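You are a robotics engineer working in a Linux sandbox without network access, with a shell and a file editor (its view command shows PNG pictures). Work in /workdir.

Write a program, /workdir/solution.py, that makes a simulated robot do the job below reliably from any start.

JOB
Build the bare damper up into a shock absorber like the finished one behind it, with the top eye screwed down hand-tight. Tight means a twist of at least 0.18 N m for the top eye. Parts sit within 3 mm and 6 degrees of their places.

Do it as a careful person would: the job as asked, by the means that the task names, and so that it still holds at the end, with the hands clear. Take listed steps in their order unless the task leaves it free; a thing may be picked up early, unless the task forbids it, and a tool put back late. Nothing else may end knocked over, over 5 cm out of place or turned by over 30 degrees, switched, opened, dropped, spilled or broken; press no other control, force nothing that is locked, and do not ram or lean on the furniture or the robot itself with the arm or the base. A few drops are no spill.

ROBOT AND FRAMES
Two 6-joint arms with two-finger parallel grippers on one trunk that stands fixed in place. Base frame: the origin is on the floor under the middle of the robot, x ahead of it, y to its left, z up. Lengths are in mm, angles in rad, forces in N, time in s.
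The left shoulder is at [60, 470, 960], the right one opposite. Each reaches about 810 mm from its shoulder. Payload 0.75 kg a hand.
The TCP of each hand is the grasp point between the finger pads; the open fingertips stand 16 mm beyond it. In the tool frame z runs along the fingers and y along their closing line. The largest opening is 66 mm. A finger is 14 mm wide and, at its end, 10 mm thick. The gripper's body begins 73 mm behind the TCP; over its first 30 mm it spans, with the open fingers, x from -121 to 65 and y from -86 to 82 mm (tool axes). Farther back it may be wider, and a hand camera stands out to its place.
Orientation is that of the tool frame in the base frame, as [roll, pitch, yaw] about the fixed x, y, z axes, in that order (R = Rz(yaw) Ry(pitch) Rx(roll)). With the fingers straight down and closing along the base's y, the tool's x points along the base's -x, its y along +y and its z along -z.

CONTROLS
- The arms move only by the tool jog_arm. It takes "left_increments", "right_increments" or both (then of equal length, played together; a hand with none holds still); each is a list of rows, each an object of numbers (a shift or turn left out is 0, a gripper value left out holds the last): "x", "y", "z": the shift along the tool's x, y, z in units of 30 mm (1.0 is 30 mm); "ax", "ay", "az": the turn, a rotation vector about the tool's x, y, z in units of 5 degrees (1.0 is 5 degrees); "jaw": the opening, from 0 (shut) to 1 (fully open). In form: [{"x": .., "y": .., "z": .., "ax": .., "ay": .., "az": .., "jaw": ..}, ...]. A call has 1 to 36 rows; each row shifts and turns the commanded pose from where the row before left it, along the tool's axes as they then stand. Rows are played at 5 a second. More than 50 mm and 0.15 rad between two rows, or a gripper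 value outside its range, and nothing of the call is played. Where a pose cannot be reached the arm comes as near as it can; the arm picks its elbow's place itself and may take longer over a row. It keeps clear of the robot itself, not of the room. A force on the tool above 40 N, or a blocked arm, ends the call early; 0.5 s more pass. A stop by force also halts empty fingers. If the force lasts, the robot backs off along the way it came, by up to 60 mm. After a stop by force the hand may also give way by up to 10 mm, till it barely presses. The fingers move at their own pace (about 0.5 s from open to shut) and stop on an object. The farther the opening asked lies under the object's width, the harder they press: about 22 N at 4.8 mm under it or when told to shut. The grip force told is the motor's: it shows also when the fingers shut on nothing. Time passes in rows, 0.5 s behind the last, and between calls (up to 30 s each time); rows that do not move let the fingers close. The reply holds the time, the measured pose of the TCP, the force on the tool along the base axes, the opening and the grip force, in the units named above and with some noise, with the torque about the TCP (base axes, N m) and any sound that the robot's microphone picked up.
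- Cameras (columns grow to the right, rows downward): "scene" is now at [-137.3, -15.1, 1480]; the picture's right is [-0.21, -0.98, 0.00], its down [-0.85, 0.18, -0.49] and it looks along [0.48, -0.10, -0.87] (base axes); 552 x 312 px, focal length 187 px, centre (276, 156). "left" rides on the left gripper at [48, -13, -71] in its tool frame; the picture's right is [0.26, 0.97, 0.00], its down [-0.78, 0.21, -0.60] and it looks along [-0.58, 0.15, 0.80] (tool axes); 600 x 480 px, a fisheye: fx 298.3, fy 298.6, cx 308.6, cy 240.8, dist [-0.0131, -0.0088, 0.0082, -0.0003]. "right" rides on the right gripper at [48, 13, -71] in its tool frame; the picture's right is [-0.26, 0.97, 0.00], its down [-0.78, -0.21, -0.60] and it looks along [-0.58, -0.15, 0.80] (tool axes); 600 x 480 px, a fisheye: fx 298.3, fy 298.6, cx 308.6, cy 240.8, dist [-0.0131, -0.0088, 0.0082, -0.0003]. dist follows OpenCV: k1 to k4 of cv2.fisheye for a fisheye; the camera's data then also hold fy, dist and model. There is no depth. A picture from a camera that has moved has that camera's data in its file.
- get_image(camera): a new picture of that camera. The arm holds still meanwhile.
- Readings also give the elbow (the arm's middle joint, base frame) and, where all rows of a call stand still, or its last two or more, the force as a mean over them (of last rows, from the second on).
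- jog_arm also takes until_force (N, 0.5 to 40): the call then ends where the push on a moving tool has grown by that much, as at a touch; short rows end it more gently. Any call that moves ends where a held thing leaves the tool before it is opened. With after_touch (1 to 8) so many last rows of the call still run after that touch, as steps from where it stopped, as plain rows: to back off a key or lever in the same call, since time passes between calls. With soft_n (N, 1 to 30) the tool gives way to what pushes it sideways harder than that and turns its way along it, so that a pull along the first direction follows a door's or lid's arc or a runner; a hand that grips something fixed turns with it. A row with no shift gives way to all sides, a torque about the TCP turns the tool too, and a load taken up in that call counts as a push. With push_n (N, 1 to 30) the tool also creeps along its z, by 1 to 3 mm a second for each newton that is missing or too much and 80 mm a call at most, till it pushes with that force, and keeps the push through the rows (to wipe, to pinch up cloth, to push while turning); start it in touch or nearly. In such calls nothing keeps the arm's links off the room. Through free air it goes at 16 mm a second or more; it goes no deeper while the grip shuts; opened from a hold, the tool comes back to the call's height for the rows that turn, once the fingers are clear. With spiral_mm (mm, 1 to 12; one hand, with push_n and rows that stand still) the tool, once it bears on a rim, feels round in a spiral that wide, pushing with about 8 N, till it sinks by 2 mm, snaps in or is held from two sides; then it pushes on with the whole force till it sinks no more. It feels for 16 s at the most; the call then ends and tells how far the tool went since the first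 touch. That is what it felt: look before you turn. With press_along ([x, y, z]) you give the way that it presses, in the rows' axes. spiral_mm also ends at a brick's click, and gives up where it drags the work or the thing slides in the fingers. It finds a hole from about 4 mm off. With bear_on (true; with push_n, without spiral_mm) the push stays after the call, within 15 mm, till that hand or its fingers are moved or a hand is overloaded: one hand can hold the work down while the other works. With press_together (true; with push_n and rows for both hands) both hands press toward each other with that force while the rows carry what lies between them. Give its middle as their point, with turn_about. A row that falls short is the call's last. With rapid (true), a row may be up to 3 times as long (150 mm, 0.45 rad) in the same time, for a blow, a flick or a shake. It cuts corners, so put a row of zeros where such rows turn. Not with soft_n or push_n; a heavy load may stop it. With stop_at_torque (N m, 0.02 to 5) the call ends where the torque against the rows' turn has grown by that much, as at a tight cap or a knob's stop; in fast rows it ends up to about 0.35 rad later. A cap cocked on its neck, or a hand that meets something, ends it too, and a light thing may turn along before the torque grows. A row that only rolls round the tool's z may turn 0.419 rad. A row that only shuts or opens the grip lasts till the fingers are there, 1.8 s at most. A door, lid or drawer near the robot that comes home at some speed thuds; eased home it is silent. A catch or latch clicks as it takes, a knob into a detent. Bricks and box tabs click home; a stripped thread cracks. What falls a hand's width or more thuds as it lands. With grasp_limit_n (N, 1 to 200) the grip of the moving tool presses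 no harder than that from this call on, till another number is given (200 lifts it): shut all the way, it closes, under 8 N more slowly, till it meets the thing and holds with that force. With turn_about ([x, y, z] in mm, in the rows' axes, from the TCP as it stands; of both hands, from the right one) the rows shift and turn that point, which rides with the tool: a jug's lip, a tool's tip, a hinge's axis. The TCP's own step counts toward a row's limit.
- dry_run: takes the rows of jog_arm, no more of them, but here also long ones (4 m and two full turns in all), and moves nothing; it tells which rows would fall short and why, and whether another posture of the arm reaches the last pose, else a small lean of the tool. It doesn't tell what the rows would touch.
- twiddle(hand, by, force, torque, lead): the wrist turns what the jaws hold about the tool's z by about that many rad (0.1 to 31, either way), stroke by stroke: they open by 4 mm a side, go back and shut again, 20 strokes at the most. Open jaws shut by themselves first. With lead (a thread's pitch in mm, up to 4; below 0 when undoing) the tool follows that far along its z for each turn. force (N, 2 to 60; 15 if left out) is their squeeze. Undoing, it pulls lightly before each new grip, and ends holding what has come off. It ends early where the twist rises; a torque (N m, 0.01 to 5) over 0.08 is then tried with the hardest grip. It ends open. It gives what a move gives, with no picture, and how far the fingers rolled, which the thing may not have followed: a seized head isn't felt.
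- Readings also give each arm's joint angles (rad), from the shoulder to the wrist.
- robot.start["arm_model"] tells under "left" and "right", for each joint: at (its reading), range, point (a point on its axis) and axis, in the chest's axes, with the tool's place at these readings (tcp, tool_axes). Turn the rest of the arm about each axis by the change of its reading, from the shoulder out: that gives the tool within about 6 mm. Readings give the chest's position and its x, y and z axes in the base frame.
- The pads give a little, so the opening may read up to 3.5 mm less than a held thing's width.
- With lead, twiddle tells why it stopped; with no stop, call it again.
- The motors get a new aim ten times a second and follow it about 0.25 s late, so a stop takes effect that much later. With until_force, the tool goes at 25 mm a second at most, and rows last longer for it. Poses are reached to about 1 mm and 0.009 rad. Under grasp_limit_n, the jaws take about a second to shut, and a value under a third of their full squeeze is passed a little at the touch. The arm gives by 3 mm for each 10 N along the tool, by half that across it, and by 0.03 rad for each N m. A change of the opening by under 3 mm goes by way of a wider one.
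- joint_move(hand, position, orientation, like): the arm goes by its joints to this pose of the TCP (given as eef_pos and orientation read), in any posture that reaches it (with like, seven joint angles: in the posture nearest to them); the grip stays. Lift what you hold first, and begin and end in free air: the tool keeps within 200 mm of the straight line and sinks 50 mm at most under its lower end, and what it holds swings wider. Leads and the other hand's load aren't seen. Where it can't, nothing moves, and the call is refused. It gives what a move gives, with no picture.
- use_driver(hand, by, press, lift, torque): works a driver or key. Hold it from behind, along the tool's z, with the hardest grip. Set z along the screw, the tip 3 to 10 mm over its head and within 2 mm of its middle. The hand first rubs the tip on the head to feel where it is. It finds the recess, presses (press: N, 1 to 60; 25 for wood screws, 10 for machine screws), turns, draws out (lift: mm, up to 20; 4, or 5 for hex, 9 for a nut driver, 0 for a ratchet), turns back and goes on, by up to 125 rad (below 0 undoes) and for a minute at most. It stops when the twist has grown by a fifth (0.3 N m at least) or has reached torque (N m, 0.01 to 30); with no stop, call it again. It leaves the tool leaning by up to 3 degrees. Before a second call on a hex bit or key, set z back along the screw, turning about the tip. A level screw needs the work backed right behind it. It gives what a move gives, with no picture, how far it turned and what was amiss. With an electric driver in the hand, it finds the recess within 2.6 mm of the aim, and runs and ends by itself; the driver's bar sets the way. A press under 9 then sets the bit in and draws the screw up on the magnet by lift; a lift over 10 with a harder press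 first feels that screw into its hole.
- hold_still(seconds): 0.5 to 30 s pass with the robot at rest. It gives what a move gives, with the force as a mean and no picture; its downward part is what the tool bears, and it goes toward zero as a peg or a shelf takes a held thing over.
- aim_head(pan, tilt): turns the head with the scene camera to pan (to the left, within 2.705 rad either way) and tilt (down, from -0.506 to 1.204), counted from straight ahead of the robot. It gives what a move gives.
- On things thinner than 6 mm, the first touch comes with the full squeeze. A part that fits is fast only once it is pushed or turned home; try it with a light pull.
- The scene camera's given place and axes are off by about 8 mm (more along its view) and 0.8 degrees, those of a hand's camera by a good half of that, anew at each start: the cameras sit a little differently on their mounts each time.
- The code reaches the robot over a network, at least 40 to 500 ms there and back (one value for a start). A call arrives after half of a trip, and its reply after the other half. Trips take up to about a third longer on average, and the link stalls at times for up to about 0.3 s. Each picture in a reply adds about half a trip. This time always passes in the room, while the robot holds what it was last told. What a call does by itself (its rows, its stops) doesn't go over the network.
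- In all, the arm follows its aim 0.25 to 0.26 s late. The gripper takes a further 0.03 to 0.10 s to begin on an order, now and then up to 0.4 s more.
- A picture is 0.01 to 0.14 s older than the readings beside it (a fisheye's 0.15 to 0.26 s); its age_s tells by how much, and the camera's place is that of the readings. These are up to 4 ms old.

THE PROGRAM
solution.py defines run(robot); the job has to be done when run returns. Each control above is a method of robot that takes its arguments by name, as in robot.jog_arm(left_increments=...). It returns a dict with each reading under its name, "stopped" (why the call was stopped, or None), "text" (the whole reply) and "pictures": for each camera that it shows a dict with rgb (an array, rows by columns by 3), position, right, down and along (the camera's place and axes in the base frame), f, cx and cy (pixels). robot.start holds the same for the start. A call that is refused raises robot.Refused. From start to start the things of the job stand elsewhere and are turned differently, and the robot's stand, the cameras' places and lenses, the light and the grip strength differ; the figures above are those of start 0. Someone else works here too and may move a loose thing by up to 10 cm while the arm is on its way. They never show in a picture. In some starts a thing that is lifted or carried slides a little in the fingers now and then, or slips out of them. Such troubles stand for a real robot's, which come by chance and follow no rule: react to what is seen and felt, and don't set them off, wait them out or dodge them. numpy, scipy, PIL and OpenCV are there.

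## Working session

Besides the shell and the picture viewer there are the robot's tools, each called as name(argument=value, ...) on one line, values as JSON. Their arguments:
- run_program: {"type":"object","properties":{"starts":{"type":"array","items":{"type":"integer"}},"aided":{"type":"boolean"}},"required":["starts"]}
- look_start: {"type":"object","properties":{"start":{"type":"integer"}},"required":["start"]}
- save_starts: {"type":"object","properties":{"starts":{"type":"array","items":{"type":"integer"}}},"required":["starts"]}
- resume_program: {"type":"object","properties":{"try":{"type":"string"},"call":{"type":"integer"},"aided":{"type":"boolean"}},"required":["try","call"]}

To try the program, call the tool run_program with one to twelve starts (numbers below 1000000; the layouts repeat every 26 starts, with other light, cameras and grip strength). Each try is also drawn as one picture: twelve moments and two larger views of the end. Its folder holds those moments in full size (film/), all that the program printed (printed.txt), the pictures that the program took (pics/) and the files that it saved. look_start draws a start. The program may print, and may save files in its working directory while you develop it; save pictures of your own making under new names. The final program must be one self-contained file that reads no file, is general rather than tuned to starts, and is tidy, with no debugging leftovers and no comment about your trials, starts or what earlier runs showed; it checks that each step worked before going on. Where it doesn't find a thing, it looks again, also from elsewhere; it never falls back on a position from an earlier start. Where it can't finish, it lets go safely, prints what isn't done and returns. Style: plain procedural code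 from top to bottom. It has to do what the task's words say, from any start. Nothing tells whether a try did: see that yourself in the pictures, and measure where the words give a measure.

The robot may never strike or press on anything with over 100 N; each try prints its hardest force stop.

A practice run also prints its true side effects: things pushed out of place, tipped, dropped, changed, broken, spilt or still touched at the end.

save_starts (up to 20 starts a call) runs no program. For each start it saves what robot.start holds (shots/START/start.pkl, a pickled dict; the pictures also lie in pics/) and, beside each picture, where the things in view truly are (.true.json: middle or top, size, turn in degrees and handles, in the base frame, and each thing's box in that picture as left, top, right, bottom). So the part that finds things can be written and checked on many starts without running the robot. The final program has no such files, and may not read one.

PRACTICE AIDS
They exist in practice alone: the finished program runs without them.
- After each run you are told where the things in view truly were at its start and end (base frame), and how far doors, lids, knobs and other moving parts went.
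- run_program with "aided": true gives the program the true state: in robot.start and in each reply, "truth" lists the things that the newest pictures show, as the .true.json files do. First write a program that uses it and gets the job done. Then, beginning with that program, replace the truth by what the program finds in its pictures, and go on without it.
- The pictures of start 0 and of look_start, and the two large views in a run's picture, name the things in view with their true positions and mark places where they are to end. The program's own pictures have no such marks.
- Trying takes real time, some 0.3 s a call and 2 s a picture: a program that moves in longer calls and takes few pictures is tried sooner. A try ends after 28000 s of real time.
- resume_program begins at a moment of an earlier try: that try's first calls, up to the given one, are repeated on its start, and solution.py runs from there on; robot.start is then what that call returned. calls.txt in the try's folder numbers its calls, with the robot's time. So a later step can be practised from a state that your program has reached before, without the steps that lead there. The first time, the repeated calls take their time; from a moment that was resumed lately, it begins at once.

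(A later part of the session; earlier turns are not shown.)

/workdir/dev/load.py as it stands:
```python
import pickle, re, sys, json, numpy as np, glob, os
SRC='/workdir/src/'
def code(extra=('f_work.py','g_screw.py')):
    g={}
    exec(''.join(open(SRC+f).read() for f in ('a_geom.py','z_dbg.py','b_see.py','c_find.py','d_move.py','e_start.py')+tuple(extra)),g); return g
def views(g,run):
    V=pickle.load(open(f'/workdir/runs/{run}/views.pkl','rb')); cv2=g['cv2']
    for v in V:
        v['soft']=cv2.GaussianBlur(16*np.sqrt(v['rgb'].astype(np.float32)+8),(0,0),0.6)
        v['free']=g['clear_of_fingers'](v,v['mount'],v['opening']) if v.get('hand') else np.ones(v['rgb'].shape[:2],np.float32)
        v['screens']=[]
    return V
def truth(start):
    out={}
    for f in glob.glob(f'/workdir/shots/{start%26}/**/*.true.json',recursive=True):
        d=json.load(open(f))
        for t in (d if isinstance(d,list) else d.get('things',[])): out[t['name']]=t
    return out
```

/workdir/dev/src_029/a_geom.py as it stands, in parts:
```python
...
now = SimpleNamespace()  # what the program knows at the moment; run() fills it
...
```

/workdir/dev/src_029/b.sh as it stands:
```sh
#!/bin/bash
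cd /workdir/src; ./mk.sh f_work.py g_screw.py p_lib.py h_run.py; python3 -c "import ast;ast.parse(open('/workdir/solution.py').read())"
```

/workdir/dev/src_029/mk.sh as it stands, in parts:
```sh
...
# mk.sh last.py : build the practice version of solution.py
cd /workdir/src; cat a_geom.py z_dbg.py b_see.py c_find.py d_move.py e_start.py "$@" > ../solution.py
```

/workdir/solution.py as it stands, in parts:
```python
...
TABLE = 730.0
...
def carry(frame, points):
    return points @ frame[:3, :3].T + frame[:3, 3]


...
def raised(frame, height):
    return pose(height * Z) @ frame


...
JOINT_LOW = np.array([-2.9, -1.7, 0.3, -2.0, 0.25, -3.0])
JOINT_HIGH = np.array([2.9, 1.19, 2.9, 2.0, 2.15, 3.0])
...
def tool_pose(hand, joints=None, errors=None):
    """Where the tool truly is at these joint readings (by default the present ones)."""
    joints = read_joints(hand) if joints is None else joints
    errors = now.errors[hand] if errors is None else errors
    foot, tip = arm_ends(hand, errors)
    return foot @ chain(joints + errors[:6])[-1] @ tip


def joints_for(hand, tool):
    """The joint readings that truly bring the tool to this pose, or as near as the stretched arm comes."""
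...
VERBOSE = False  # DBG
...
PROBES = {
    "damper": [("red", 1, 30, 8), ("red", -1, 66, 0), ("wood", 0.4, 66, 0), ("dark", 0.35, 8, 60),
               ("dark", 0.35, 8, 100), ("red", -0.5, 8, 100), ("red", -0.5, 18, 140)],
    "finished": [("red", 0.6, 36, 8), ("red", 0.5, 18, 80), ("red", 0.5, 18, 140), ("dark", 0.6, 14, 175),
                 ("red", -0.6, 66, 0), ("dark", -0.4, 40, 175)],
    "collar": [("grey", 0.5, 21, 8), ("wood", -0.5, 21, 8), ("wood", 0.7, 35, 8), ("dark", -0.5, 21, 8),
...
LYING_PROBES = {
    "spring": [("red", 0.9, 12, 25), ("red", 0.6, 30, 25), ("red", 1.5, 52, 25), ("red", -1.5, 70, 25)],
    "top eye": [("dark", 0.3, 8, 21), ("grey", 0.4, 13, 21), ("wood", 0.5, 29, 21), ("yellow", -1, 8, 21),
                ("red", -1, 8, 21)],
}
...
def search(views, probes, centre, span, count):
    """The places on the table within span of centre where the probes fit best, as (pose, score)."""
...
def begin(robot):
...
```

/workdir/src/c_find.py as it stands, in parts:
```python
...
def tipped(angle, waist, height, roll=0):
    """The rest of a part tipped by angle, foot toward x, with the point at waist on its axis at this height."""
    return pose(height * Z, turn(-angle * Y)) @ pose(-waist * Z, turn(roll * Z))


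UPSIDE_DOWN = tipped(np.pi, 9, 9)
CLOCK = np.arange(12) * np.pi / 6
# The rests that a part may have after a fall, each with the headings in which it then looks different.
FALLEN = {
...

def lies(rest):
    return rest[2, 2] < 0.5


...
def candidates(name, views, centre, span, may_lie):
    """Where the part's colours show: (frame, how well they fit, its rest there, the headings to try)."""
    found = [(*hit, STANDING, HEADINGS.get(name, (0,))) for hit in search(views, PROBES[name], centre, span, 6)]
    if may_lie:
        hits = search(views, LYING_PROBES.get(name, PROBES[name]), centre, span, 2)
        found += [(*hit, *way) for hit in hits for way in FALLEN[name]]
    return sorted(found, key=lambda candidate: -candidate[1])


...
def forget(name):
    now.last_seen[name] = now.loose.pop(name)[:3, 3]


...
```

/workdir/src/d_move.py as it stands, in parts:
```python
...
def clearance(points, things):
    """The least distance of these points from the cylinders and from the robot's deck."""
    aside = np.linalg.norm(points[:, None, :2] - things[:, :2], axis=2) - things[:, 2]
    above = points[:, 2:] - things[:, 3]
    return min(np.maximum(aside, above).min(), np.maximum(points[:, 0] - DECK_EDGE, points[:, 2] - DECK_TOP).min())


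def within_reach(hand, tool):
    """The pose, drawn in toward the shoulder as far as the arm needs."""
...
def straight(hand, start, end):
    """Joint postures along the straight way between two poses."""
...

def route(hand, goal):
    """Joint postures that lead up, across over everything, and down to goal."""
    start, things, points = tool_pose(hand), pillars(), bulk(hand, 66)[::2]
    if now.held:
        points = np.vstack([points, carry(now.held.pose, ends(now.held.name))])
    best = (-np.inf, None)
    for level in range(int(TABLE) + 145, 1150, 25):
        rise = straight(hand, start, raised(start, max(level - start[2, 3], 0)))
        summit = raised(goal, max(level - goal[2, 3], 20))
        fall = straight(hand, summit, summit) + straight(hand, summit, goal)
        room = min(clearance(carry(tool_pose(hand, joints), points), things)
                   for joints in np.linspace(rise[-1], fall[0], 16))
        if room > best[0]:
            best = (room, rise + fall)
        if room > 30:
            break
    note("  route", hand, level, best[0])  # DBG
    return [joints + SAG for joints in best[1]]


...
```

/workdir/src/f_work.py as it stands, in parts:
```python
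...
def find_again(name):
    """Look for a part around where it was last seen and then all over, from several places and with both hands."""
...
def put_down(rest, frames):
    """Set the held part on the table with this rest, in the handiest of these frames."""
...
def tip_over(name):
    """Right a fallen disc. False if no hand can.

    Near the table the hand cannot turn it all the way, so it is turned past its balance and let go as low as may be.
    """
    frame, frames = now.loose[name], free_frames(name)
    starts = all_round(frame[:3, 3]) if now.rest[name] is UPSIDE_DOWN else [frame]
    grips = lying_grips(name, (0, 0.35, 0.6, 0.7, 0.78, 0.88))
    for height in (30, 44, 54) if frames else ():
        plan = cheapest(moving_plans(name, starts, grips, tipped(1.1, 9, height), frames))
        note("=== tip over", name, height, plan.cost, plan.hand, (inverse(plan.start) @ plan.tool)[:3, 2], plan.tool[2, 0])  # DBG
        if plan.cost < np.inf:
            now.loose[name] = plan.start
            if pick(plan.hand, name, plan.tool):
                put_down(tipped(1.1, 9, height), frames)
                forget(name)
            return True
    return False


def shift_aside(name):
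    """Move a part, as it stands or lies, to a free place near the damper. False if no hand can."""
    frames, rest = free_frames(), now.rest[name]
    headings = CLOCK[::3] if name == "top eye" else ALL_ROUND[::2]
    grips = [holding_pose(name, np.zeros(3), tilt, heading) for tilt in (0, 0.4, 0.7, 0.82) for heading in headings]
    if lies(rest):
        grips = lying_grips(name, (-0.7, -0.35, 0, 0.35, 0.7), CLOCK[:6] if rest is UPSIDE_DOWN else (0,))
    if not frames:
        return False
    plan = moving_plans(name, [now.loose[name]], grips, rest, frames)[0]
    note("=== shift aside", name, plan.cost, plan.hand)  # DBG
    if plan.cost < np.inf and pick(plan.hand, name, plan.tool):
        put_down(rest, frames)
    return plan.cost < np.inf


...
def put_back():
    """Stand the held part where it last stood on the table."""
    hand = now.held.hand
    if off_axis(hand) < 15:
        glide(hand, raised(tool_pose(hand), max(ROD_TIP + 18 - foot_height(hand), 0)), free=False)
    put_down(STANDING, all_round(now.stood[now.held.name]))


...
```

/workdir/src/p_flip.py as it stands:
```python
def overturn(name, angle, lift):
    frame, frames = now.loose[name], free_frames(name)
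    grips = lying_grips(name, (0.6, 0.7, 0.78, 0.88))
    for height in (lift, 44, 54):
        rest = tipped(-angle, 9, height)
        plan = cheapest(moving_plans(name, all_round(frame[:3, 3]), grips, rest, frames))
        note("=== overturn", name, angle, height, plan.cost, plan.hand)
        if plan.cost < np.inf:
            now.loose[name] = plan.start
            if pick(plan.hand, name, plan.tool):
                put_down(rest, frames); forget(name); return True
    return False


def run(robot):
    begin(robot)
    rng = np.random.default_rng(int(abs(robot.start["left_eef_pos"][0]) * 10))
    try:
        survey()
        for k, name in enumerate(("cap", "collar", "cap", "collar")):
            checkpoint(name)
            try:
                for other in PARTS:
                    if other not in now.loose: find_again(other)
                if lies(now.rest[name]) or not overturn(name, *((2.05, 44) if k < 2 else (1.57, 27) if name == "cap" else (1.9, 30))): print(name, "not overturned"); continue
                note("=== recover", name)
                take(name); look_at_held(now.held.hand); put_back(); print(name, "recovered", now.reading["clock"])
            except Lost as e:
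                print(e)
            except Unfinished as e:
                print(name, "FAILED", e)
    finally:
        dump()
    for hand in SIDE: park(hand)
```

View /workdir/runs/030_start9/film.png

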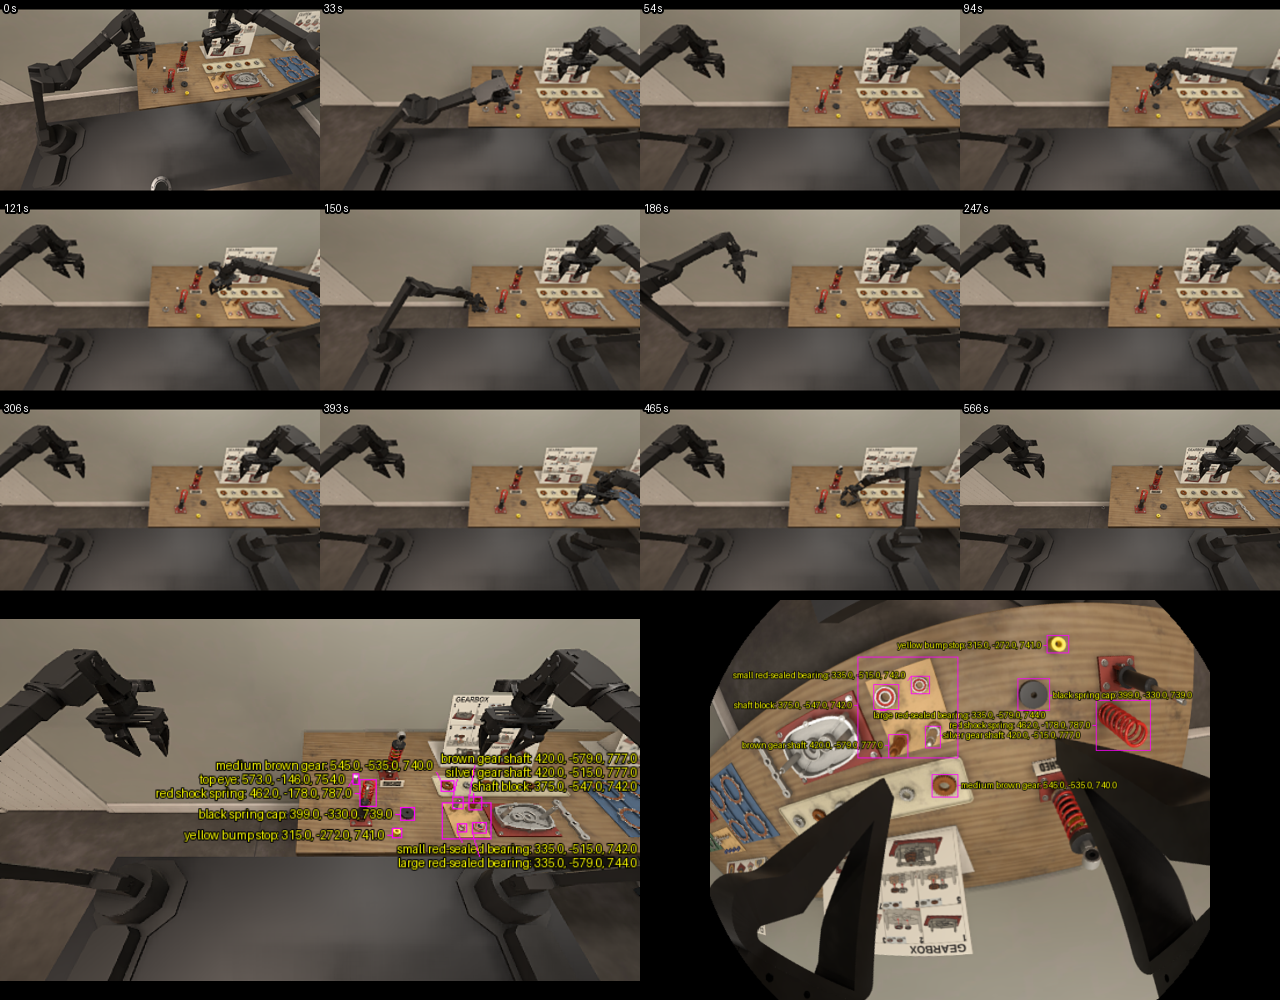

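```bash
cd /workdir/dev; grep -o "'range': [^}]*\]" ../runs/004_start1/printed.txt | cut -c1-40| head -8; cat > t22.py <<'E'
from load import *
g=code(); now=g['now']; g['note']=lambda *a:print(*a); pose,turn,Z=g['pose'],g['turn'],g['Z']; inv=g['inverse']
for run,n,angle,h in (('030_start9',15,2.05,44),('030_start19',30,1.9,30)):
    V=views(g,run); v=V[n]; st=pickle.load(open(f'/workdir/runs/{run}/state_collar.pkl','rb'))[1]; vars(now).update(st); vars(now).update(v['state']); now.rest={k:np.eye(4) for k in now.loose}
    name='collar'; frames=g['free_frames'](name); rest=g['tipped'](-angle,9,h)
    plan=g['cheapest'](g['moving_plans'](name,g['all_round'](now.loose[name][:3,3]),g['lying_grips'](name,(.6,.7,.78,.88)),rest,frames))
    grip=inv(plan.tool)@plan.start; now.loose.pop(name); hand=plan.hand
    c,tool=g['setting_pose'](hand,name,grip,rest,frames)
    print(run,hand,'pick',g['joints_for'](hand,plan.tool).round(2),'set',c,(inv(now.damper)@tool)[:3,3].round(),g['joints_for'](hand,tool).round(2))
    q=g['joints_for'](hand,plan.tool); g['read_joints']=lambda h:q
    now.held=g['SimpleNamespace'](name=name,pose=grip)
    for j in g['route'](hand,g['raised'](tool,35)): print('   ',j.round(2),g['tool_pose'](hand,j)[:3,3].round())
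E
python3 t22.py
```

```text
'range': [[-3.05433, 3.05433], [-1.81514
'range': [[-3.05433, 3.05433], [-1.81514
030_start9 left pick [-0.83  0.93  1.41 -1.16  0.61 -1.3 ] set 7.599634898738918 [ 41. 170.  49.] [-1.22  1.04  1.39  1.69  1.11 -2.38]
  route left 875 57.146345145318236
    [-0.83  0.86  1.41 -1.12  0.62 -1.35] [381. -28. 781.]
    [-0.83  0.82  1.42 -1.08  0.63 -1.4 ] [381. -28. 800.]
    [-0.83  0.78  1.43 -1.04  0.65 -1.45] [380. -27. 818.]
    [-0.83  0.74  1.43 -1.    0.67 -1.5 ] [380. -27. 836.]
    [-0.83  0.71  1.43 -0.96  0.69 -1.55] [380. -27. 855.]
    [-0.83  0.67  1.42 -0.92  0.71 -1.61] [379. -26. 873.]
    [-0.83  0.64  1.41 -0.88  0.73 -1.66] [379. -26. 892.]
    [-1.22  0.78  1.47  1.62  1.11 -2.21] [419.  20. 890.]
    [-1.22  0.81  1.46  1.63  1.11 -2.25] [419.  19. 875.]
    [-1.22  0.85  1.45  1.64  1.11 -2.28] [419.  19. 860.]
    [-1.22  0.89  1.44  1.66  1.11 -2.3 ] [419.  19. 844.]
    [-1.22  0.92  1.43  1.67  1.11 -2.33] [419.  18. 829.]
030_start19 left pick [-0.66  0.95  1.33 -0.04  1.64 -0.02] set 6.440802936167748 [-43. 162.  36.] [-1.04  0.9   1.63  0.72  1.56 -2.69]
  route left 950 32.52795971347609
    [-0.66  0.89  1.34 -0.04  1.67 -0.02] [362. 253. 773.]
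    [-0.66  0.85  1.35 -0.04  1.7  -0.02] [361. 253. 791.]
    [-0.66  0.81  1.36 -0.04  1.73 -0.02] [361. 253. 810.]
    [-0.66  0.77  1.36 -0.04  1.77 -0.02] [361. 253. 829.]
    [-0.66  0.73  1.36 -0.04  1.8  -0.02] [360. 254. 847.]
    [-0.66  0.7   1.35 -0.04  1.84 -0.02] [360. 254. 866.]
    [-0.66  0.67  1.34 -0.04  1.89 -0.02] [359. 254. 885.]
    [-0.66  0.64  1.33 -0.04  1.93 -0.03] [359. 255. 904.]
    [-0.66  0.61  1.31 -0.04  1.97 -0.03] [359. 255. 922.]
    [-0.66  0.59  1.28 -0.04  2.02 -0.03] [358. 255. 941.]
    [-0.66  0.56  1.26 -0.04  2.07 -0.03] [358. 256. 960.]
    [-1.04  0.45  1.65  0.76  1.85 -2.42] [354. 274. 959.]
    [-1.04  0.49  1.67  0.75  1.82 -2.45] [354. 274. 940.]
    [-1.04  0.52  1.68  0.74  1.78 -2.48] [354. 273. 921.]
    [-1.04  0.56  1.68  0.74  1.75 -2.52] [355. 273. 903.]
    [-1.04  0.6   1.69  0.73  1.72 -2.55] [355. 272. 884.]
    [-1.04  0.65  1.68  0.73  1.69 -2.57] [355. 272. 865.]
    [-1.04  0.69  1.68  0.73  1.66 -2.6 ] [355. 272. 846.]
    [-1.04  0.74  1.67  0.73  1.63 -2.62] [356. 271. 828.]
    [-1.04  0.78  1.66  0.72  1.6  -2.65] [356. 271. 809.]
```

```bash
cd /workdir/src && python3 - <<'E'
def sub(f,a,b):
    t=open(f).read(); assert t.count(a)==1,(f,a,t.count(a))
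    open(f,'w').write(t.replace(a,b))
t=open('c_find.py').read()
a=t.index('# The rests that a part may have'); b=t.index('def lies(')
t=t[:a]+'''# The rests that a part may have after a fall. With each: the headings in which it then looks different, and a
# credit for a rest that shows more edges than the standing part, as these are harder to match by chance.
FALLEN = {
    "collar": [(UPSIDE_DOWN, (0,), -0.26)],
    "bump stop": [(tipped(np.pi / 2, 11, 13), CLOCK[:6] - np.pi / 2, 0)],
    "spring": [(tipped(np.pi / 2, 58, 24.5, roll), (CLOCK - np.pi) / 2, 0) for roll in CLOCK[::3]],
    "cap": [(UPSIDE_DOWN, (0,), 0.26), (tipped(np.pi / 2, 12, 25.5), CLOCK, 0)],
    "top eye": [(tipped(np.pi / 2, 32.5, 11, -np.pi / 2), CLOCK, 0)],
}


'''+t[b:]
open('c_find.py','w').write(t)
sub('c_find.py','''        hits = search(views, LYING_PROBES.get(name, PROBES[name]), centre, span, 2)
        found += [(*hit, *way) for hit in hits for way in FALLEN[name]]
''','''        for frame, colour in search(views, LYING_PROBES.get(name, PROBES[name]), centre, span, 2):
            found += [(frame, colour + credit, rest, headings) for rest, headings, credit in FALLEN[name]]
''')
sub('d_move.py','''def route(hand, goal):''','''def upward(hand, tool, height):
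    """Joint postures from a pose straight up. The wrist stays as it is where it cannot keep the tool's lean."""
    postures = [joints_for(hand, within_reach(hand, tool))]
    for joints in straight(hand, tool, raised(tool, height)):
        if abs(joints[3]) > JOINT_HIGH[3] or joints[4] < JOINT_LOW[4] or np.abs(joints - postures[-1])[3:].max() > 0.5:
            joints[3:] = postures[-1][3:]
        postures.append(joints)
    return postures


def route(hand, goal):''')
sub('d_move.py','''        rise = straight(hand, start, raised(start, max(level - start[2, 3], 0)))
        summit = raised(goal, max(level - goal[2, 3], 20))
        fall = straight(hand, summit, summit) + straight(hand, summit, goal)
        room = min(clearance(carry(tool_pose(hand, joints), points), things)
                   for joints in np.linspace(rise[-1], fall[0], 16))
''','''        rise = upward(hand, start, max(level - start[2, 3], 0))[1:]
        fall = upward(hand, goal, max(level - goal[2, 3], 20))[::-1]
        swept = [carry(tool_pose(hand, joints), points) for joints in np.linspace(rise[-1], fall[0], 16)]
        room = min(min(clearance(cloud, things), cloud[:, 2].min() - TABLE) for cloud in swept)
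''')
sub('f_work.py','''    for height in (30, 44, 54) if frames else ():
''','''    if not frames:
        return False
    for height in (30, 44, 54):
''')
t=open('p_flip.py').read()
t=t.replace('''    grips = lying''','''    if not frames: return False
    grips = lying''').replace('''    begin(robot)
''','''    begin(robot)
    global VERBOSE; VERBOSE = True
''').replace('("cap", "collar", "cap", "collar")','("collar", "cap", "collar", "cap")').replace('''                if lies(now.rest[name]) or not''','''                if now.held: put_back()
                if lies(now.rest[name]) or not''').replace('''put_down(rest, frames); forget(name); return True
''','''put_down(rest, frames); forget(name); return True
            if name not in now.loose: find_again(name)
            if lies(now.rest[name]): return True
            return overturn(name, angle, lift)
''')
open('p_flip.py','w').write(t)
E
./mk.sh f_work.py g_screw.py p_lib.py p_flip.py; python3 -c "import ast;ast.parse(open('/workdir/solution.py').read())"
```

```text
(no output)
```

run_program(starts=[9,16,19,21,2,11], aided=true)

```text
start 9: the program ran to its end; ended at 506 s after 120 calls; force stops 0; side effects: sh collar on the floor; picture: runs/031_start9/film.png
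truly, at the start (base frame, mm): spring collar middle [379.0, -39.0, 739.0], turned 10.0 degrees; yellow bump stop middle [315.0, -272.0, 741.0], turned -69.0 degrees; red shock spring middle [462.0, -178.0, 787.0], turned 8.0 degrees; black spring cap middle [402.0, -275.0, 739.0], turned -138.0 degrees; top eye middle [573.0, -146.0, 754.0], turned -19.0 degrees; silver gear shaft middle [420.0, -515.0, 777.0], turned 90.0 degrees; small red-sealed bearing middle [335.0, -515.0, 742.0], turned 90.0 degrees; brown gear shaft middle [420.0, -579.0, 777.0], turned 90.0 degrees; shaft block middle [375.0, -547.0, 742.0], turned -90.0 degrees; large red-sealed bearing middle [335.0, -579.0, 744.0], turned 90.0 degrees
truly, at the end (base frame, mm): yellow bump stop middle [315.0, -272.0, 741.0], turned -69.0 degrees; red shock spring middle [462.0, -178.0, 787.0], turned 8.0 degrees; black spring cap middle [402.0, -275.0, 739.0], turned -138.0 degrees; top eye middle [573.0, -146.0, 754.0], turned -19.0 degrees; silver gear shaft middle [420.0, -515.0, 777.0], turned 90.0 degrees; small red-sealed bearing middle [335.0, -515.0, 742.0], turned 90.0 degrees; brown gear shaft middle [420.0, -579.0, 777.0], turned 90.0 degrees; large red-sealed bearing middle [335.0, -579.0, 744.0], turned 90.0 degrees; shaft block middle [375.0, -547.0, 742.0], turned -90.0 degrees; medium brown gear middle [545.0, -535.0, 740.0], turned -120.0 degrees
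collar FAILED the collar is not to be seen
cap FAILED the collar is not to be seen
collar FAILED the collar is not to be seen
cap FAILED the collar is not to be seen

start 16: the program ran to its end; ended at 498 s after 153 calls; force stops 0; side effects: none; picture: runs/031_start16/film.png
truly, at the start (base frame, mm): spring collar middle [408.0, -259.0, 739.0], turned -21.0 degrees; yellow bump stop middle [442.0, -92.0, 741.0], turned 54.0 degrees; red shock spring middle [406.0, -31.0, 787.0], turned -85.0 degrees; black spring cap middle [512.0, -190.0, 739.0], turned -133.0 degrees; top eye middle [600.0, -97.0, 754.0], turned 124.0 degrees
truly, at the end (base frame, mm): spring collar middle [388.0, -354.0, 739.0], turned 81.0 degrees; yellow bump stop middle [442.0, -92.0, 741.0], turned 54.0 degrees; red shock spring middle [406.0, -31.0, 787.0], turned -85.0 degrees; black spring cap middle [281.0, -113.0, 739.0], turned -121.0 degrees; top eye middle [600.0, -97.0, 754.0], turned 124.0 degrees; silver gear shaft middle [370.0, -565.0, 777.0], turned 90.0 degrees; brown gear shaft middle [370.0, -629.0, 777.0], turned 90.0 degrees; small red-sealed bearing middle [285.0, -565.0, 742.0], turned 90.0 degrees; shaft block middle [325.0, -597.0, 742.0], turned -90.0 degrees; large red-sealed bearing middle [285.0, -629.0, 744.0], turned 90.0 degrees; medium brown gear middle [495.0, -585.0, 740.0], turned -120.0 degrees
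collar recovered 224.7
cap not overturned
collar recovered 361.1
cap recovered 489.5

start 19: the program ran to its end; ended at 607 s after 197 calls; force stops 0; side effects: none; picture: runs/031_start19/film.png
truly, at the start (base frame, mm): spring collar middle [362.0, 194.0, 739.0], turned 138.0 degrees; yellow bump stop middle [410.0, -3.0, 741.0], turned -71.0 degrees; red shock spring middle [309.0, -8.0, 787.0], turned 48.0 degrees; black spring cap middle [400.0, -144.0, 739.0], turned -8.0 degrees; top eye middle [476.0, 89.0, 754.0], turned -40.0 degrees; silver gear shaft middle [420.0, -265.0, 777.0], turned 90.0 degrees; small red-sealed bearing middle [335.0, -265.0, 742.0], turned 90.0 degrees; brown gear shaft middle [420.0, -329.0, 777.0], turned 90.0 degrees; shaft block middle [375.0, -297.0, 742.0], turned -90.0 degrees; large red-sealed bearing middle [335.0, -329.0, 744.0], turned 90.0 degrees
truly, at the end (base frame, mm): spring collar middle [333.0, 246.0, 739.0], turned 22.0 degrees; yellow bump stop middle [410.0, -3.0, 741.0], turned -71.0 degrees; red shock spring middle [309.0, -8.0, 787.0], turned 49.0 degrees; black spring cap middle [439.0, -45.0, 739.0], turned -84.0 degrees; top eye middle [476.0, 89.0, 754.0], turned -40.0 degrees; brown gear shaft middle [420.0, -329.0, 777.0], turned 90.0 degrees; large red-sealed bearing middle [335.0, -329.0, 744.0], turned 90.0 degrees; silver gear shaft middle [420.0, -265.0, 777.0], turned 90.0 degrees; shaft block middle [375.0, -297.0, 742.0], turned -90.0 degrees; small red-sealed bearing middle [335.0, -265.0, 742.0], turned 90.0 degrees; large brown gear middle [545.0, -460.0, 740.0], turned -52.0 degrees; small silver gear middle [545.0, -370.0, 740.0], turned 70.0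 degrees; long gear tray middle [545.0, -505.0, 735.0], turned -90.0 degrees; large silver gear middle [545.0, -545.0, 740.0], turned -137.0 degrees; medium brown gear middle [545.0, -285.0, 740.0], turned -120.0 degrees
the collar has left the fingers
the cap has left the fingers
the collar has left the fingers
cap recovered 595.7

start 21: the program ran to its end; ended at 432 s after 132 calls; force stops 0; side effects: none; picture: runs/031_start21/film.png
truly, at the start (base frame, mm): spring collar middle [353.0, 41.0, 739.0], turned 175.0 degrees; yellow bump stop middle [364.0, -184.0, 741.0], turned -158.0 degrees; red shock spring middle [505.0, 23.0, 787.0], turned -150.0 degrees; black spring cap middle [359.0, -253.0, 739.0], turned 38.0 degrees; top eye middle [441.0, 50.0, 754.0], turned -80.0 degrees; silver gear shaft middle [470.0, -465.0, 777.0], turned 90.0 degrees; small red-sealed bearing middle [385.0, -465.0, 742.0], turned 90.0 degrees; shaft block middle [425.0, -497.0, 742.0], turned -90.0 degrees; brown gear shaft middle [470.0, -529.0, 777.0], turned 90.0 degrees; large red-sealed bearing middle [385.0, -529.0, 744.0], turned 90.0 degrees
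truly, at the end (base frame, mm): spring collar middle [467.0, -266.0, 739.0], turned -47.0 degrees; yellow bump stop middle [320.0, -211.0, 741.0], turned -124.0 degrees; red shock spring middle [505.0, 23.0, 787.0], turned -150.0 degrees; black spring cap middle [585.0, -17.0, 739.0], turned 131.0 degrees; top eye middle [441.0, 50.0, 754.0], turned -80.0 degrees; silver gear shaft middle [470.0, -465.0, 777.0], turned 90.0 degrees; small red-sealed bearing middle [385.0, -465.0, 742.0], turned 90.0 degrees; brown gear shaft middle [470.0, -529.0, 777.0], turned 90.0 degrees; large red-sealed bearing middle [385.0, -529.0, 744.0], turned 90.0 degrees; shaft block middle [425.0, -497.0, 742.0], turned -90.0 degrees
collar FAILED the right arm is blocked on its way
the collar has left the fingers
collar recovered 289.0
cap recovered 421.3

start 2: the program ran to its end; ended at 330 s after 110 calls; force stops 0; side effects: none; picture: runs/031_start2/film.png
truly, at the start (base frame, mm): spring collar middle [258.0, 138.0, 739.0], turned 12.0 degrees; yellow bump stop middle [433.0, 4.0, 741.0], turned -76.0 degrees; red shock spring middle [304.0, 241.0, 787.0], turned -1.0 degrees; black spring cap middle [369.0, -73.0, 739.0], turned -111.0 degrees; top eye middle [351.0, 165.0, 754.0], turned -53.0 degrees; silver gear shaft middle [370.0, -315.0, 777.0], turned 90.0 degrees; small red-sealed bearing middle [285.0, -315.0, 742.0], turned 90.0 degrees
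truly, at the end (base frame, mm): spring collar middle [258.0, 138.0, 739.0], turned 12.0 degrees; yellow bump stop middle [433.0, 4.0, 741.0], turned -76.0 degrees; red shock spring middle [304.0, 241.0, 787.0], turned -1.0 degrees; black spring cap middle [311.0, -110.0, 739.0], turned -1.0 degrees; top eye middle [351.0, 165.0, 754.0], turned -53.0 degrees; brown gear shaft middle [370.0, -379.0, 777.0], turned 90.0 degrees; silver gear shaft middle [370.0, -315.0, 777.0], turned 90.0 degrees; large red-sealed bearing middle [285.0, -379.0, 744.0], turned 90.0 degrees; shaft block middle [325.0, -347.0, 742.0], turned -90.0 degrees; small red-sealed bearing middle [285.0, -315.0, 742.0], turned 90.0 degrees; small silver gear middle [495.0, -420.0, 740.0], turned 70.0 degrees; medium brown gear middle [495.0, -335.0, 740.0], turned -120.0 degrees; large brown gear middle [495.0, -510.0, 740.0], turned -52.0 degrees; long gear tray middle [495.0, -555.0, 735.0], turned -90.0 degrees; large silver gear middle [495.0, -595.0, 740.0], turned -137.0 degrees
collar not overturned
the cap has left the fingers
collar not overturned
cap recovered 319.5

start 11: the program ran to its end; ended at 614 s after 206 calls; force stops 0; side effects: none; picture: runs/031_start11/film.png
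truly, at the start (base frame, mm): spring collar middle [553.0, 200.0, 739.0], turned -33.0 degrees; yellow bump stop middle [468.0, 138.0, 741.0], turned -141.0 degrees; red shock spring middle [388.0, -92.0, 787.0], turned -132.0 degrees; black spring cap middle [469.0, 13.0, 739.0], turned -10.0 degrees; top eye middle [335.0, -4.0, 754.0], turned 178.0 degrees; silver gear shaft middle [420.0, -265.0, 777.0], turned 90.0 degrees; small red-sealed bearing middle [335.0, -265.0, 742.0], turned 90.0 degrees; shaft block middle [375.0, -297.0, 742.0], turned -90.0 degrees; brown gear shaft middle [420.0, -329.0, 777.0], turned 90.0 degrees; large red-sealed bearing middle [335.0, -329.0, 744.0], turned 90.0 degrees
truly, at the end (base frame, mm): spring collar middle [522.0, 234.0, 739.0], turned 173.0 degrees; yellow bump stop middle [468.0, 138.0, 741.0], turned -141.0 degrees; red shock spring middle [388.0, -92.0, 787.0], turned -132.0 degrees; black spring cap middle [451.0, 255.0, 739.0], turned -153.0 degrees; top eye middle [335.0, -4.0, 754.0], turned 178.0 degrees; brown gear shaft middle [420.0, -329.0, 777.0], turned 90.0 degrees; silver gear shaft middle [420.0, -265.0, 777.0], turned 90.0 degrees; large red-sealed bearing middle [335.0, -329.0, 744.0], turned 90.0 degrees; shaft block middle [375.0, -297.0, 742.0], turned -90.0 degrees; small red-sealed bearing middle [335.0, -265.0, 742.0], turned 90.0 degrees; large brown gear middle [545.0, -460.0, 740.0], turned -52.0 degrees; small silver gear middle [545.0, -370.0, 740.0], turned 70.0 degrees; long gear tray middle [545.0, -505.0, 735.0], turned -90.0 degrees; large silver gear middle [545.0, -545.0, 740.0], turned -137.0 degrees; medium brown gear middle [545.0, -285.0, 740.0], turned -120.0 degrees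; small brown gear middle [545.0, -633.0, 740.0], turned 155.0 degrees
collar recovered 211.4
cap recovered 340.9
collar recovered 480.1
cap recovered 608.4
```

```bash
cd /workdir; f() { sed -n '/checkpoint/,$p' runs/031_start$1/log.txt | grep -v "picture\|damper\|close look\|candidate" | cut -c1-200 | awk '{k=$0; sub(/^ *[0-9.]+ /,"",k); if (k!=p) print; p=k}'; }; echo "## 9"; f 9 | head -22; echo "## 21"; f 21 | head -50; echo "## 19"; f 19 | grep -v glide | head -70;  echo "## 2"; f 2 | grep -v glide | head -30
```

```text
## 9
 75.8 checkpoint collar call 24
 75.8   route right 875 68.38
 86.3   truth [('collar', [379.0, -39.0, 739.0], 10.0, 0)]
 86.3 === overturn collar 2.05 44 14.83 left
 86.3   route right 875 65.80
 92.6   route left 875 82.81
103.0   truth [('collar', [379.0, -39.0, 739.0], 10.0, 0)]
107.0   glide left [ 0.07  0.35 -1.89  0.25 -0.22 -0.05] [-1.4, 1.4, 2.0] [  3  82   8 -98 -31 125] [-1  3  0  4 -4  0]
107.0   truth [('collar', [379.0, -39.0, 739.0], 10.0, 0)]
110.0   glide left [-0.8  -1.29  1.22 -0.14 -0.13  0.05] [-5.6, 5.9, 4.4] [  3  47 -19 -43  -6  49] [-3 -3  2 -4 -4  2]
112.0   glide left [-0.29 -0.69  0.72 -0.1  -0.27 -0.26] [-8.3, 7.8, 5.2] [ 3 17 -7 -8  0 13] [-1 -1  0 -1  0  6]
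113.8 gripped collar 49.50 32.50
113.8   route left 875 64.59
134.4   glide left [-82.08 142.92  -1.08   0.18  -0.54  -0.07] [2.4, -2.5, 1.4] [ 15  16  82  32 -51  83] [-2 -2  1  6 -7 -1]
140.2   glide left [-86.31 151.43  -1.21   0.32  -0.31   0.03] [10.4, -9.1, -8.4] [  7  -5  56  13 -26  42] [ 0  3 -6  3 -2 -6]
140.2   HEARD thud, thud
141.6 === recover collar
141.6   route left 875 73.01
153.7   route right 875 55.07
158.5   truth [('collar', [897.0, 3269.0, 26.0], 75.0, 90)]
158.5   route right 875 46.63
164.2   route left 875 132.97
## 21
 79.7 checkpoint collar call 24
 79.7 === overturn collar 2.05 44 13.36 right
 79.7   route right 975 47.00
100.1   truth [('collar', [353.0, 41.0, 739.0], 175.0, 0)]
104.4   jog right {} None {'right hand out of reach, approached as far as the arm can': "row 13 (row 13: the arm would meet the robot's body; short by 4.0 mm and 0.0 rad)"}
104.4   glide right [-0.2   2.    5.4   0.51  0.17  0.03] [0.6, 2.5, 3.0] [  10   88   19 -125  -27  158] [  0 -10  -1  11  -3  -9]
104.4   truth [('collar', [353.0, 41.0, 739.0], 175.0, 0)]
108.4   glide right [-1.73  4.12  5.57  0.74 -0.04  0.28] [-3.4, -9.3, 3.2] [ -2  58  -8 -65 -11  72] [ 4 -9 -3  1 -3  1]
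111.3   glide right [-0.53  4.11  5.08  0.55 -0.37  0.14] [-2.5, -7.1, 3.5] [ -4  23  -2 -15   0  16] [ 4 -4 -8 -1  4  0]
112.8 gripped collar 49.70 32.90
112.8   route right 1075 43.38
127.8   jog right {} None {'right hand out of reach, approached as far as the arm can': 'row 27 (row 27: joint 5 at its end (1 is at the shoulder); short by 7.0 mm and 0.035 rad)'}
127.8   route right 975 39.03
129.4   jog right {} None {'right hand out of reach, approached as far as the arm can': 'row 2 (row 2: joint 5 at its end (1 is at the shoulder); short by 6.0 mm and 0.017 rad)'}
129.4   route right 975 39.03
130.9   jog right {} None {'right hand out of reach, approached as far as the arm can': 'row 2 (row 2: joint 5 at its end (1 is at the shoulder); short by 6.0 mm and 0.035 rad)'}
130.9 checkpoint cap call 36
130.9   route right 875 45.18
139.1   HEARD thud
140.8 checkpoint collar call 38
140.8   route right 875 68.18
144.4   truth [('collar', [373.0, -209.0, 739.0], 90.0, 0)]
144.4 === overturn collar 1.90 30 13.98 right
144.4   route right 875 67.34
155.6   truth [('collar', [373.0, -209.0, 739.0], 90.0, 0)]
155.6 === overturn collar 1.90 30 13.59 right
155.6   route right 875 87.73
161.4   truth [('collar', [373.0, -209.0, 739.0], 90.0, 0)]
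166.6   glide right [ 2.36  1.1   1.84  0.09 -0.77  0.32] [-6.0, -2.0, 3.6] [  -6  144   -4  151    3 -192] [ 1 -3 -5  1 -1 -9]
166.6   truth [('collar', [373.0, -209.0, 739.0], 90.0, 0)]
169.6   glide right [ 3.4   0.76  1.52  0.03 -0.36  0.09] [-4.2, -2.0, 4.5] [  1  73 -11  68   5 -78] [ -1  -1 -10  -9  -1   8]
171.7   glide right [ 2.89  0.01  0.84  0.08 -0.5  -0.34] [2.1, 0.3, 3.7] [  1  22   4  28   3 -32] [-1 -1 -2 11 -2 -9]
173.2 gripped collar 49.60 32.80
173.2   route right 900 37.26
190.4   glide right [ 0.16 -0.18 -0.13  0.26 -0.05 -0.32] [-5.0, -4.8, 3.5] [  1  92 -33 -32  -1  61] [-1  0 -2  4  0  2]
192.5   glide right [-0.13 -0.65  0.02 -0.15  0.12 -0.01] [-4.2, -3.7, 5.0] [  1  29  -9 -13  -2  17] [-1 -1  1  1  0 -3]
194.0 === recover collar
194.0   route right 875 49.83
204.8   truth [('collar', [454.0, -265.0, 739.0], -38.0, 180)]
204.8   route right 875 124.64
208.5   truth [('collar', [454.0, -265.0, 739.0], -38.0, 180)]
208.5 === tip over collar 30 inf right [ 0.  0. -1.] -0.00
208.5 === tip over collar 44 12.62 right [ 0.7  -0.   -0.71] 0.70
208.5   route right 875 41.23
218.4   truth [('collar', [454.0, -265.0, 739.0], -38.0, 180)]
222.6   glide right [-0.38  0.19 -1.    0.27  0.1   0.19] [-1.5, -1.4, 2.5] [ 11 101   1 -41 -50  85] [ 0 -1  4 -1 -8  1]
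222.6   truth [('collar', [454.0, -265.0, 739.0], -38.0, 180)]
226.1   glide right [ 0.74  0.65  0.14  0.04 -0.08  0.3 ] [-4.8, -5.3, 4.1] [  0  57 -16 -21 -18  40] [ 0  0  0 -4 -3  0]
228.0   glide right [-0.03 -0.27  1.63  0.07 -0.18 -0.05] [-5.5, -5.9, 7.5] [ 0 16 -5 -1 -3 11] [ 0 -5  4 -2  0  3]
229.5 gripped collar 49.60 32.80
## 19
 73.1 checkpoint collar call 23
 73.1 === overturn collar 2.05 44 12.76 left
 73.1   route right 875 84.22
 87.9   route left 875 43.46
 93.8   truth [('collar', [362.0, 194.0, 739.0], 138.0, 0)]
 97.5   truth [('collar', [362.0, 194.0, 739.0], 138.0, 0)]
104.0 gripped collar 49.80 33.30
104.0   route left 950 38.90
122.7 === recover collar
122.7   route left 900 38.22
134.8   truth [('collar', [335.0, 246.0, 739.0], 155.0, 180)]
134.8 === tip over collar 30 inf right [ 0.  0. -1.] -0.00
134.8 === tip over collar 44 11.87 left [ 0.7  -0.   -0.71] 0.70
134.8   route left 925 50.99
145.5   truth [('collar', [335.0, 246.0, 739.0], 155.0, 180)]
149.3   truth [('collar', [335.0, 246.0, 739.0], 155.0, 180)]
155.8 gripped collar 49.60 33.00
155.8   route left 975 39.09
176.2   route left 875 33.59
188.0   truth [('collar', [335.0, 242.0, 739.0], 62.0, 0)]
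188.0 === plan collar 0.02 left 0.00 -37.25
188.0   route left 875 59.85
192.8   truth [('collar', [335.0, 242.0, 739.0], 62.0, 0)]
197.3   truth [('collar', [335.0, 242.0, 739.0], 62.0, 0)]
203.7 gripped collar 49.70 33.60
203.7   truth [('collar', [335.0, 242.0, 739.0], 62.0, 0)]
203.7 in hand collar [ 0.36 -0.32 -0.47 -0.88  0.35  0.  ] [ 1.   -0.01 16.43] 0.64 49.70
203.7   route left 875 55.20
203.7   HEARD thud
208.7   jog left {} stopped in row 15 (left hand): the held thing left the tool; the commanded pose is now the measured one {'heard': 'thud'}
208.7 checkpoint cap call 63
208.7   route left 875 53.40
213.4   truth [('cap', [400.0, -144.0, 739.0], -8.0, 0)]
213.4 === overturn cap 2.05 44 18.28 right
213.4   route left 875 131.79
219.2   route right 875 41.73
228.5   truth [('cap', [400.0, -144.0, 739.0], -8.0, 0)]
233.1   truth [('cap', [400.0, -144.0, 739.0], -8.0, 0)]
238.8 gripped cap 49.70 33.20
238.8   route right 900 45.04
257.3 === recover cap
257.3   route right 875 60.69
266.9   truth [('cap', [438.0, -97.0, 739.0], 97.0, 180)]
266.9 === tip over cap 30 inf right [ 0.  0. -1.] -0.00
266.9 === tip over cap 44 17.88 right [ 0.7  -0.   -0.71] 0.70
266.9   route right 875 32.52
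278.5   truth [('cap', [438.0, -97.0, 739.0], 97.0, 180)]
282.7   truth [('cap', [438.0, -97.0, 739.0], 97.0, 180)]
289.3 gripped cap 50.10 33.60
289.3   route right 900 41.90
308.3   route right 875 60.25
318.1   truth [('cap', [447.0, -110.0, 739.0], 22.0, 0)]
318.1 === plan cap 2.00 right 32.00 -35.85
318.1   route right 875 55.63
325.9   truth [('cap', [447.0, -110.0, 739.0], 22.0, 0)]
330.2   truth [('cap', [447.0, -110.0, 739.0], 22.0, 0)]
336.4 gripped cap 50.00 33.10
336.4   truth [('cap', [447.0, -110.0, 739.0], 22.0, 0)]
336.4 in hand cap [ 0.02 -0.18 -0.65  0.27  0.21  0.  ] [ 9.24 -0.12 19.57] 0.72 50.00
336.4   route right 875 53.54
339.4   jog right {} stopped in row 10 (right hand): the held thing left the tool; the commanded pose is now the measured one {}
339.4 checkpoint collar call 107
339.4   route right 875 51.69
346.7   truth [('collar', [343.0, 236.0, 739.0], 59.0, 0)]
346.7 === overturn collar 1.90 30 12.27 left
346.7   route right 875 111.68
353.5   route left 875 56.46
358.7   truth [('collar', [343.0, 236.0, 739.0], 59.0, 0)]
362.9   truth [('collar', [343.0, 236.0, 739.0], 59.0, 0)]
370.2 gripped collar 50.00 32.30
## 2
 71.5 checkpoint collar call 24
 71.5 === overturn collar 2.05 44 inf right
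 71.5 === overturn collar 2.05 54 inf right
 71.5 checkpoint cap call 24
 71.5 === overturn cap 2.05 44 13.69 right
 71.5   route right 875 46.76
 89.8   truth [('cap', [369.0, -73.0, 739.0], -111.0, 0)]
 93.6   truth [('cap', [369.0, -73.0, 739.0], -111.0, 0)]
 98.5 gripped cap 50.10 27.80
 98.5   route right 1000 30.97
117.5 === recover cap
117.5   route right 875 50.15
128.1   truth [('cap', [303.0, -70.0, 739.0], 19.0, 180)]
128.1 === tip over cap 30 inf right [ 0.  0. -1.] -0.00
128.1 === tip over cap 44 13.04 right [ 0.7  -0.   -0.71] 0.70
128.1   route right 875 63.01
139.5   truth [('cap', [303.0, -70.0, 739.0], 19.0, 180)]
142.8   truth [('cap', [303.0, -70.0, 739.0], 19.0, 180)]
147.8 gripped cap 49.90 27.50
147.8   route right 875 38.19
163.6   route right 875 44.96
174.0   truth [('cap', [324.0, -77.0, 739.0], -78.0, 0)]
174.0 === plan cap 1.19 left 22.00 -60.01
174.0   route right 875 121.73
179.9   route left 875 32.91
187.1   truth [('cap', [324.0, -77.0, 739.0], -78.0, 0)]
191.0   truth [('cap', [324.0, -77.0, 739.0], -78.0, 0)]
196.1 gripped cap 49.80 27.90
196.1   truth [('cap', [321.0, -78.0, 739.0], -79.0, 0)]
196.1 in hand cap [-0.38  0.73 -0.63 -0.15  0.09 -0.01] [10.74  0.07 22.18] 0.61 49.80
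```

```bash
cd /workdir; grep -o "'range': \[\[[^a-z]*" runs/004_start1/printed.txt | head -2; grep -o "joints allow.*" -r runs/004_start1/printed.txt | head -2 | cut -c1-400; cd dev; cat > t22.py <<'E'
from load import *
g=code(); now=g['now']; g['note']=lambda *a:print(*a); pose,turn,Z=g['pose'],g['turn'],g['Z']; inv=g['inverse']
for run,n,angle,h in (('031_start21',10,2.05,44),):
    V=views(g,run); v=V[n]; print([(w['n'],w['joints'].round(2)) for w in V[9:13]])
    st=pickle.load(open(f'/workdir/runs/{run}/state_cap.pkl','rb'))[1]; vars(now).update(st); print('cmd',now.command,now.held,now.reading['right_joint angles']); hand='right'
    name='collar'; frames=g['free_frames'](name); rest=g['tipped'](-angle,9,h)
    c,tool=g['setting_pose'](hand,name,now.held.taken,rest,frames)
    print(run,hand,'set',c,(inv(now.damper)@tool)[:3,3].round(),g['joints_for'](hand,tool).round(2),now.errors[hand][:6])
    for j in g['route'](hand,g['raised'](tool,35)): print('   ',j.round(2),g['tool_pose'](hand,j)[:3,3].round())
E
python3 t22.py
```

```text
'range': [[-3.05433, 3.05433], [-1.81514, 1.22173], [0.0, 0.0], [0.03491, 3.10669], [-3.05433, 3.05433], [-1.8326, 2.19911], [-3.05433, 3.05433]], '
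'range': [[-3.05433, 3.05433], [-1.81514, 1.22173], [0.0, 0.0], [0.03491, 3.10669], [-3.05433, 3.05433], [-1.8326, 2.19911], [-3.05433, 3.05433]], '
joints allow a turn about the tool's z of: [1.92, -4.014]
joints allow a turn about the tool's z of", 'chest position', 'chest axes', 'head pan, tilt', 'truth', 'pictures']
[(9, array([ 1.24,  0.74,  1.47, -1.1 ,  0.65, -1.39])), (10, array([ 1.25,  0.82,  1.49, -1.21,  0.62, -1.24])), (11, array([ 0.76,  0.05,  1.8 , -0.  ,  1.17,  0.1 ])), (12, array([0.37, 0.39, 2.22, 1.48, 0.69, 0.84]))]
cmd {'right': array([ 0.47,  0.7 ,  1.59, -0.  ,  0.84, -0.07]), 'left': array([-0.17, -0.27,  1.71,  0.05,  1.69, -0.16])} None [0.463, 0.71, 0.0, 1.602, -0.01, 0.846, -0.077]Traceback (most recent call last):
  File "/workdir/dev/t22.py", line 7, in <module>
    c,tool=g['setting_pose'](hand,name,now.held.taken,rest,frames)
                                       ^^^^^^^^^^^^^^
AttributeError: 'NoneType' object has no attribute 'taken'
```

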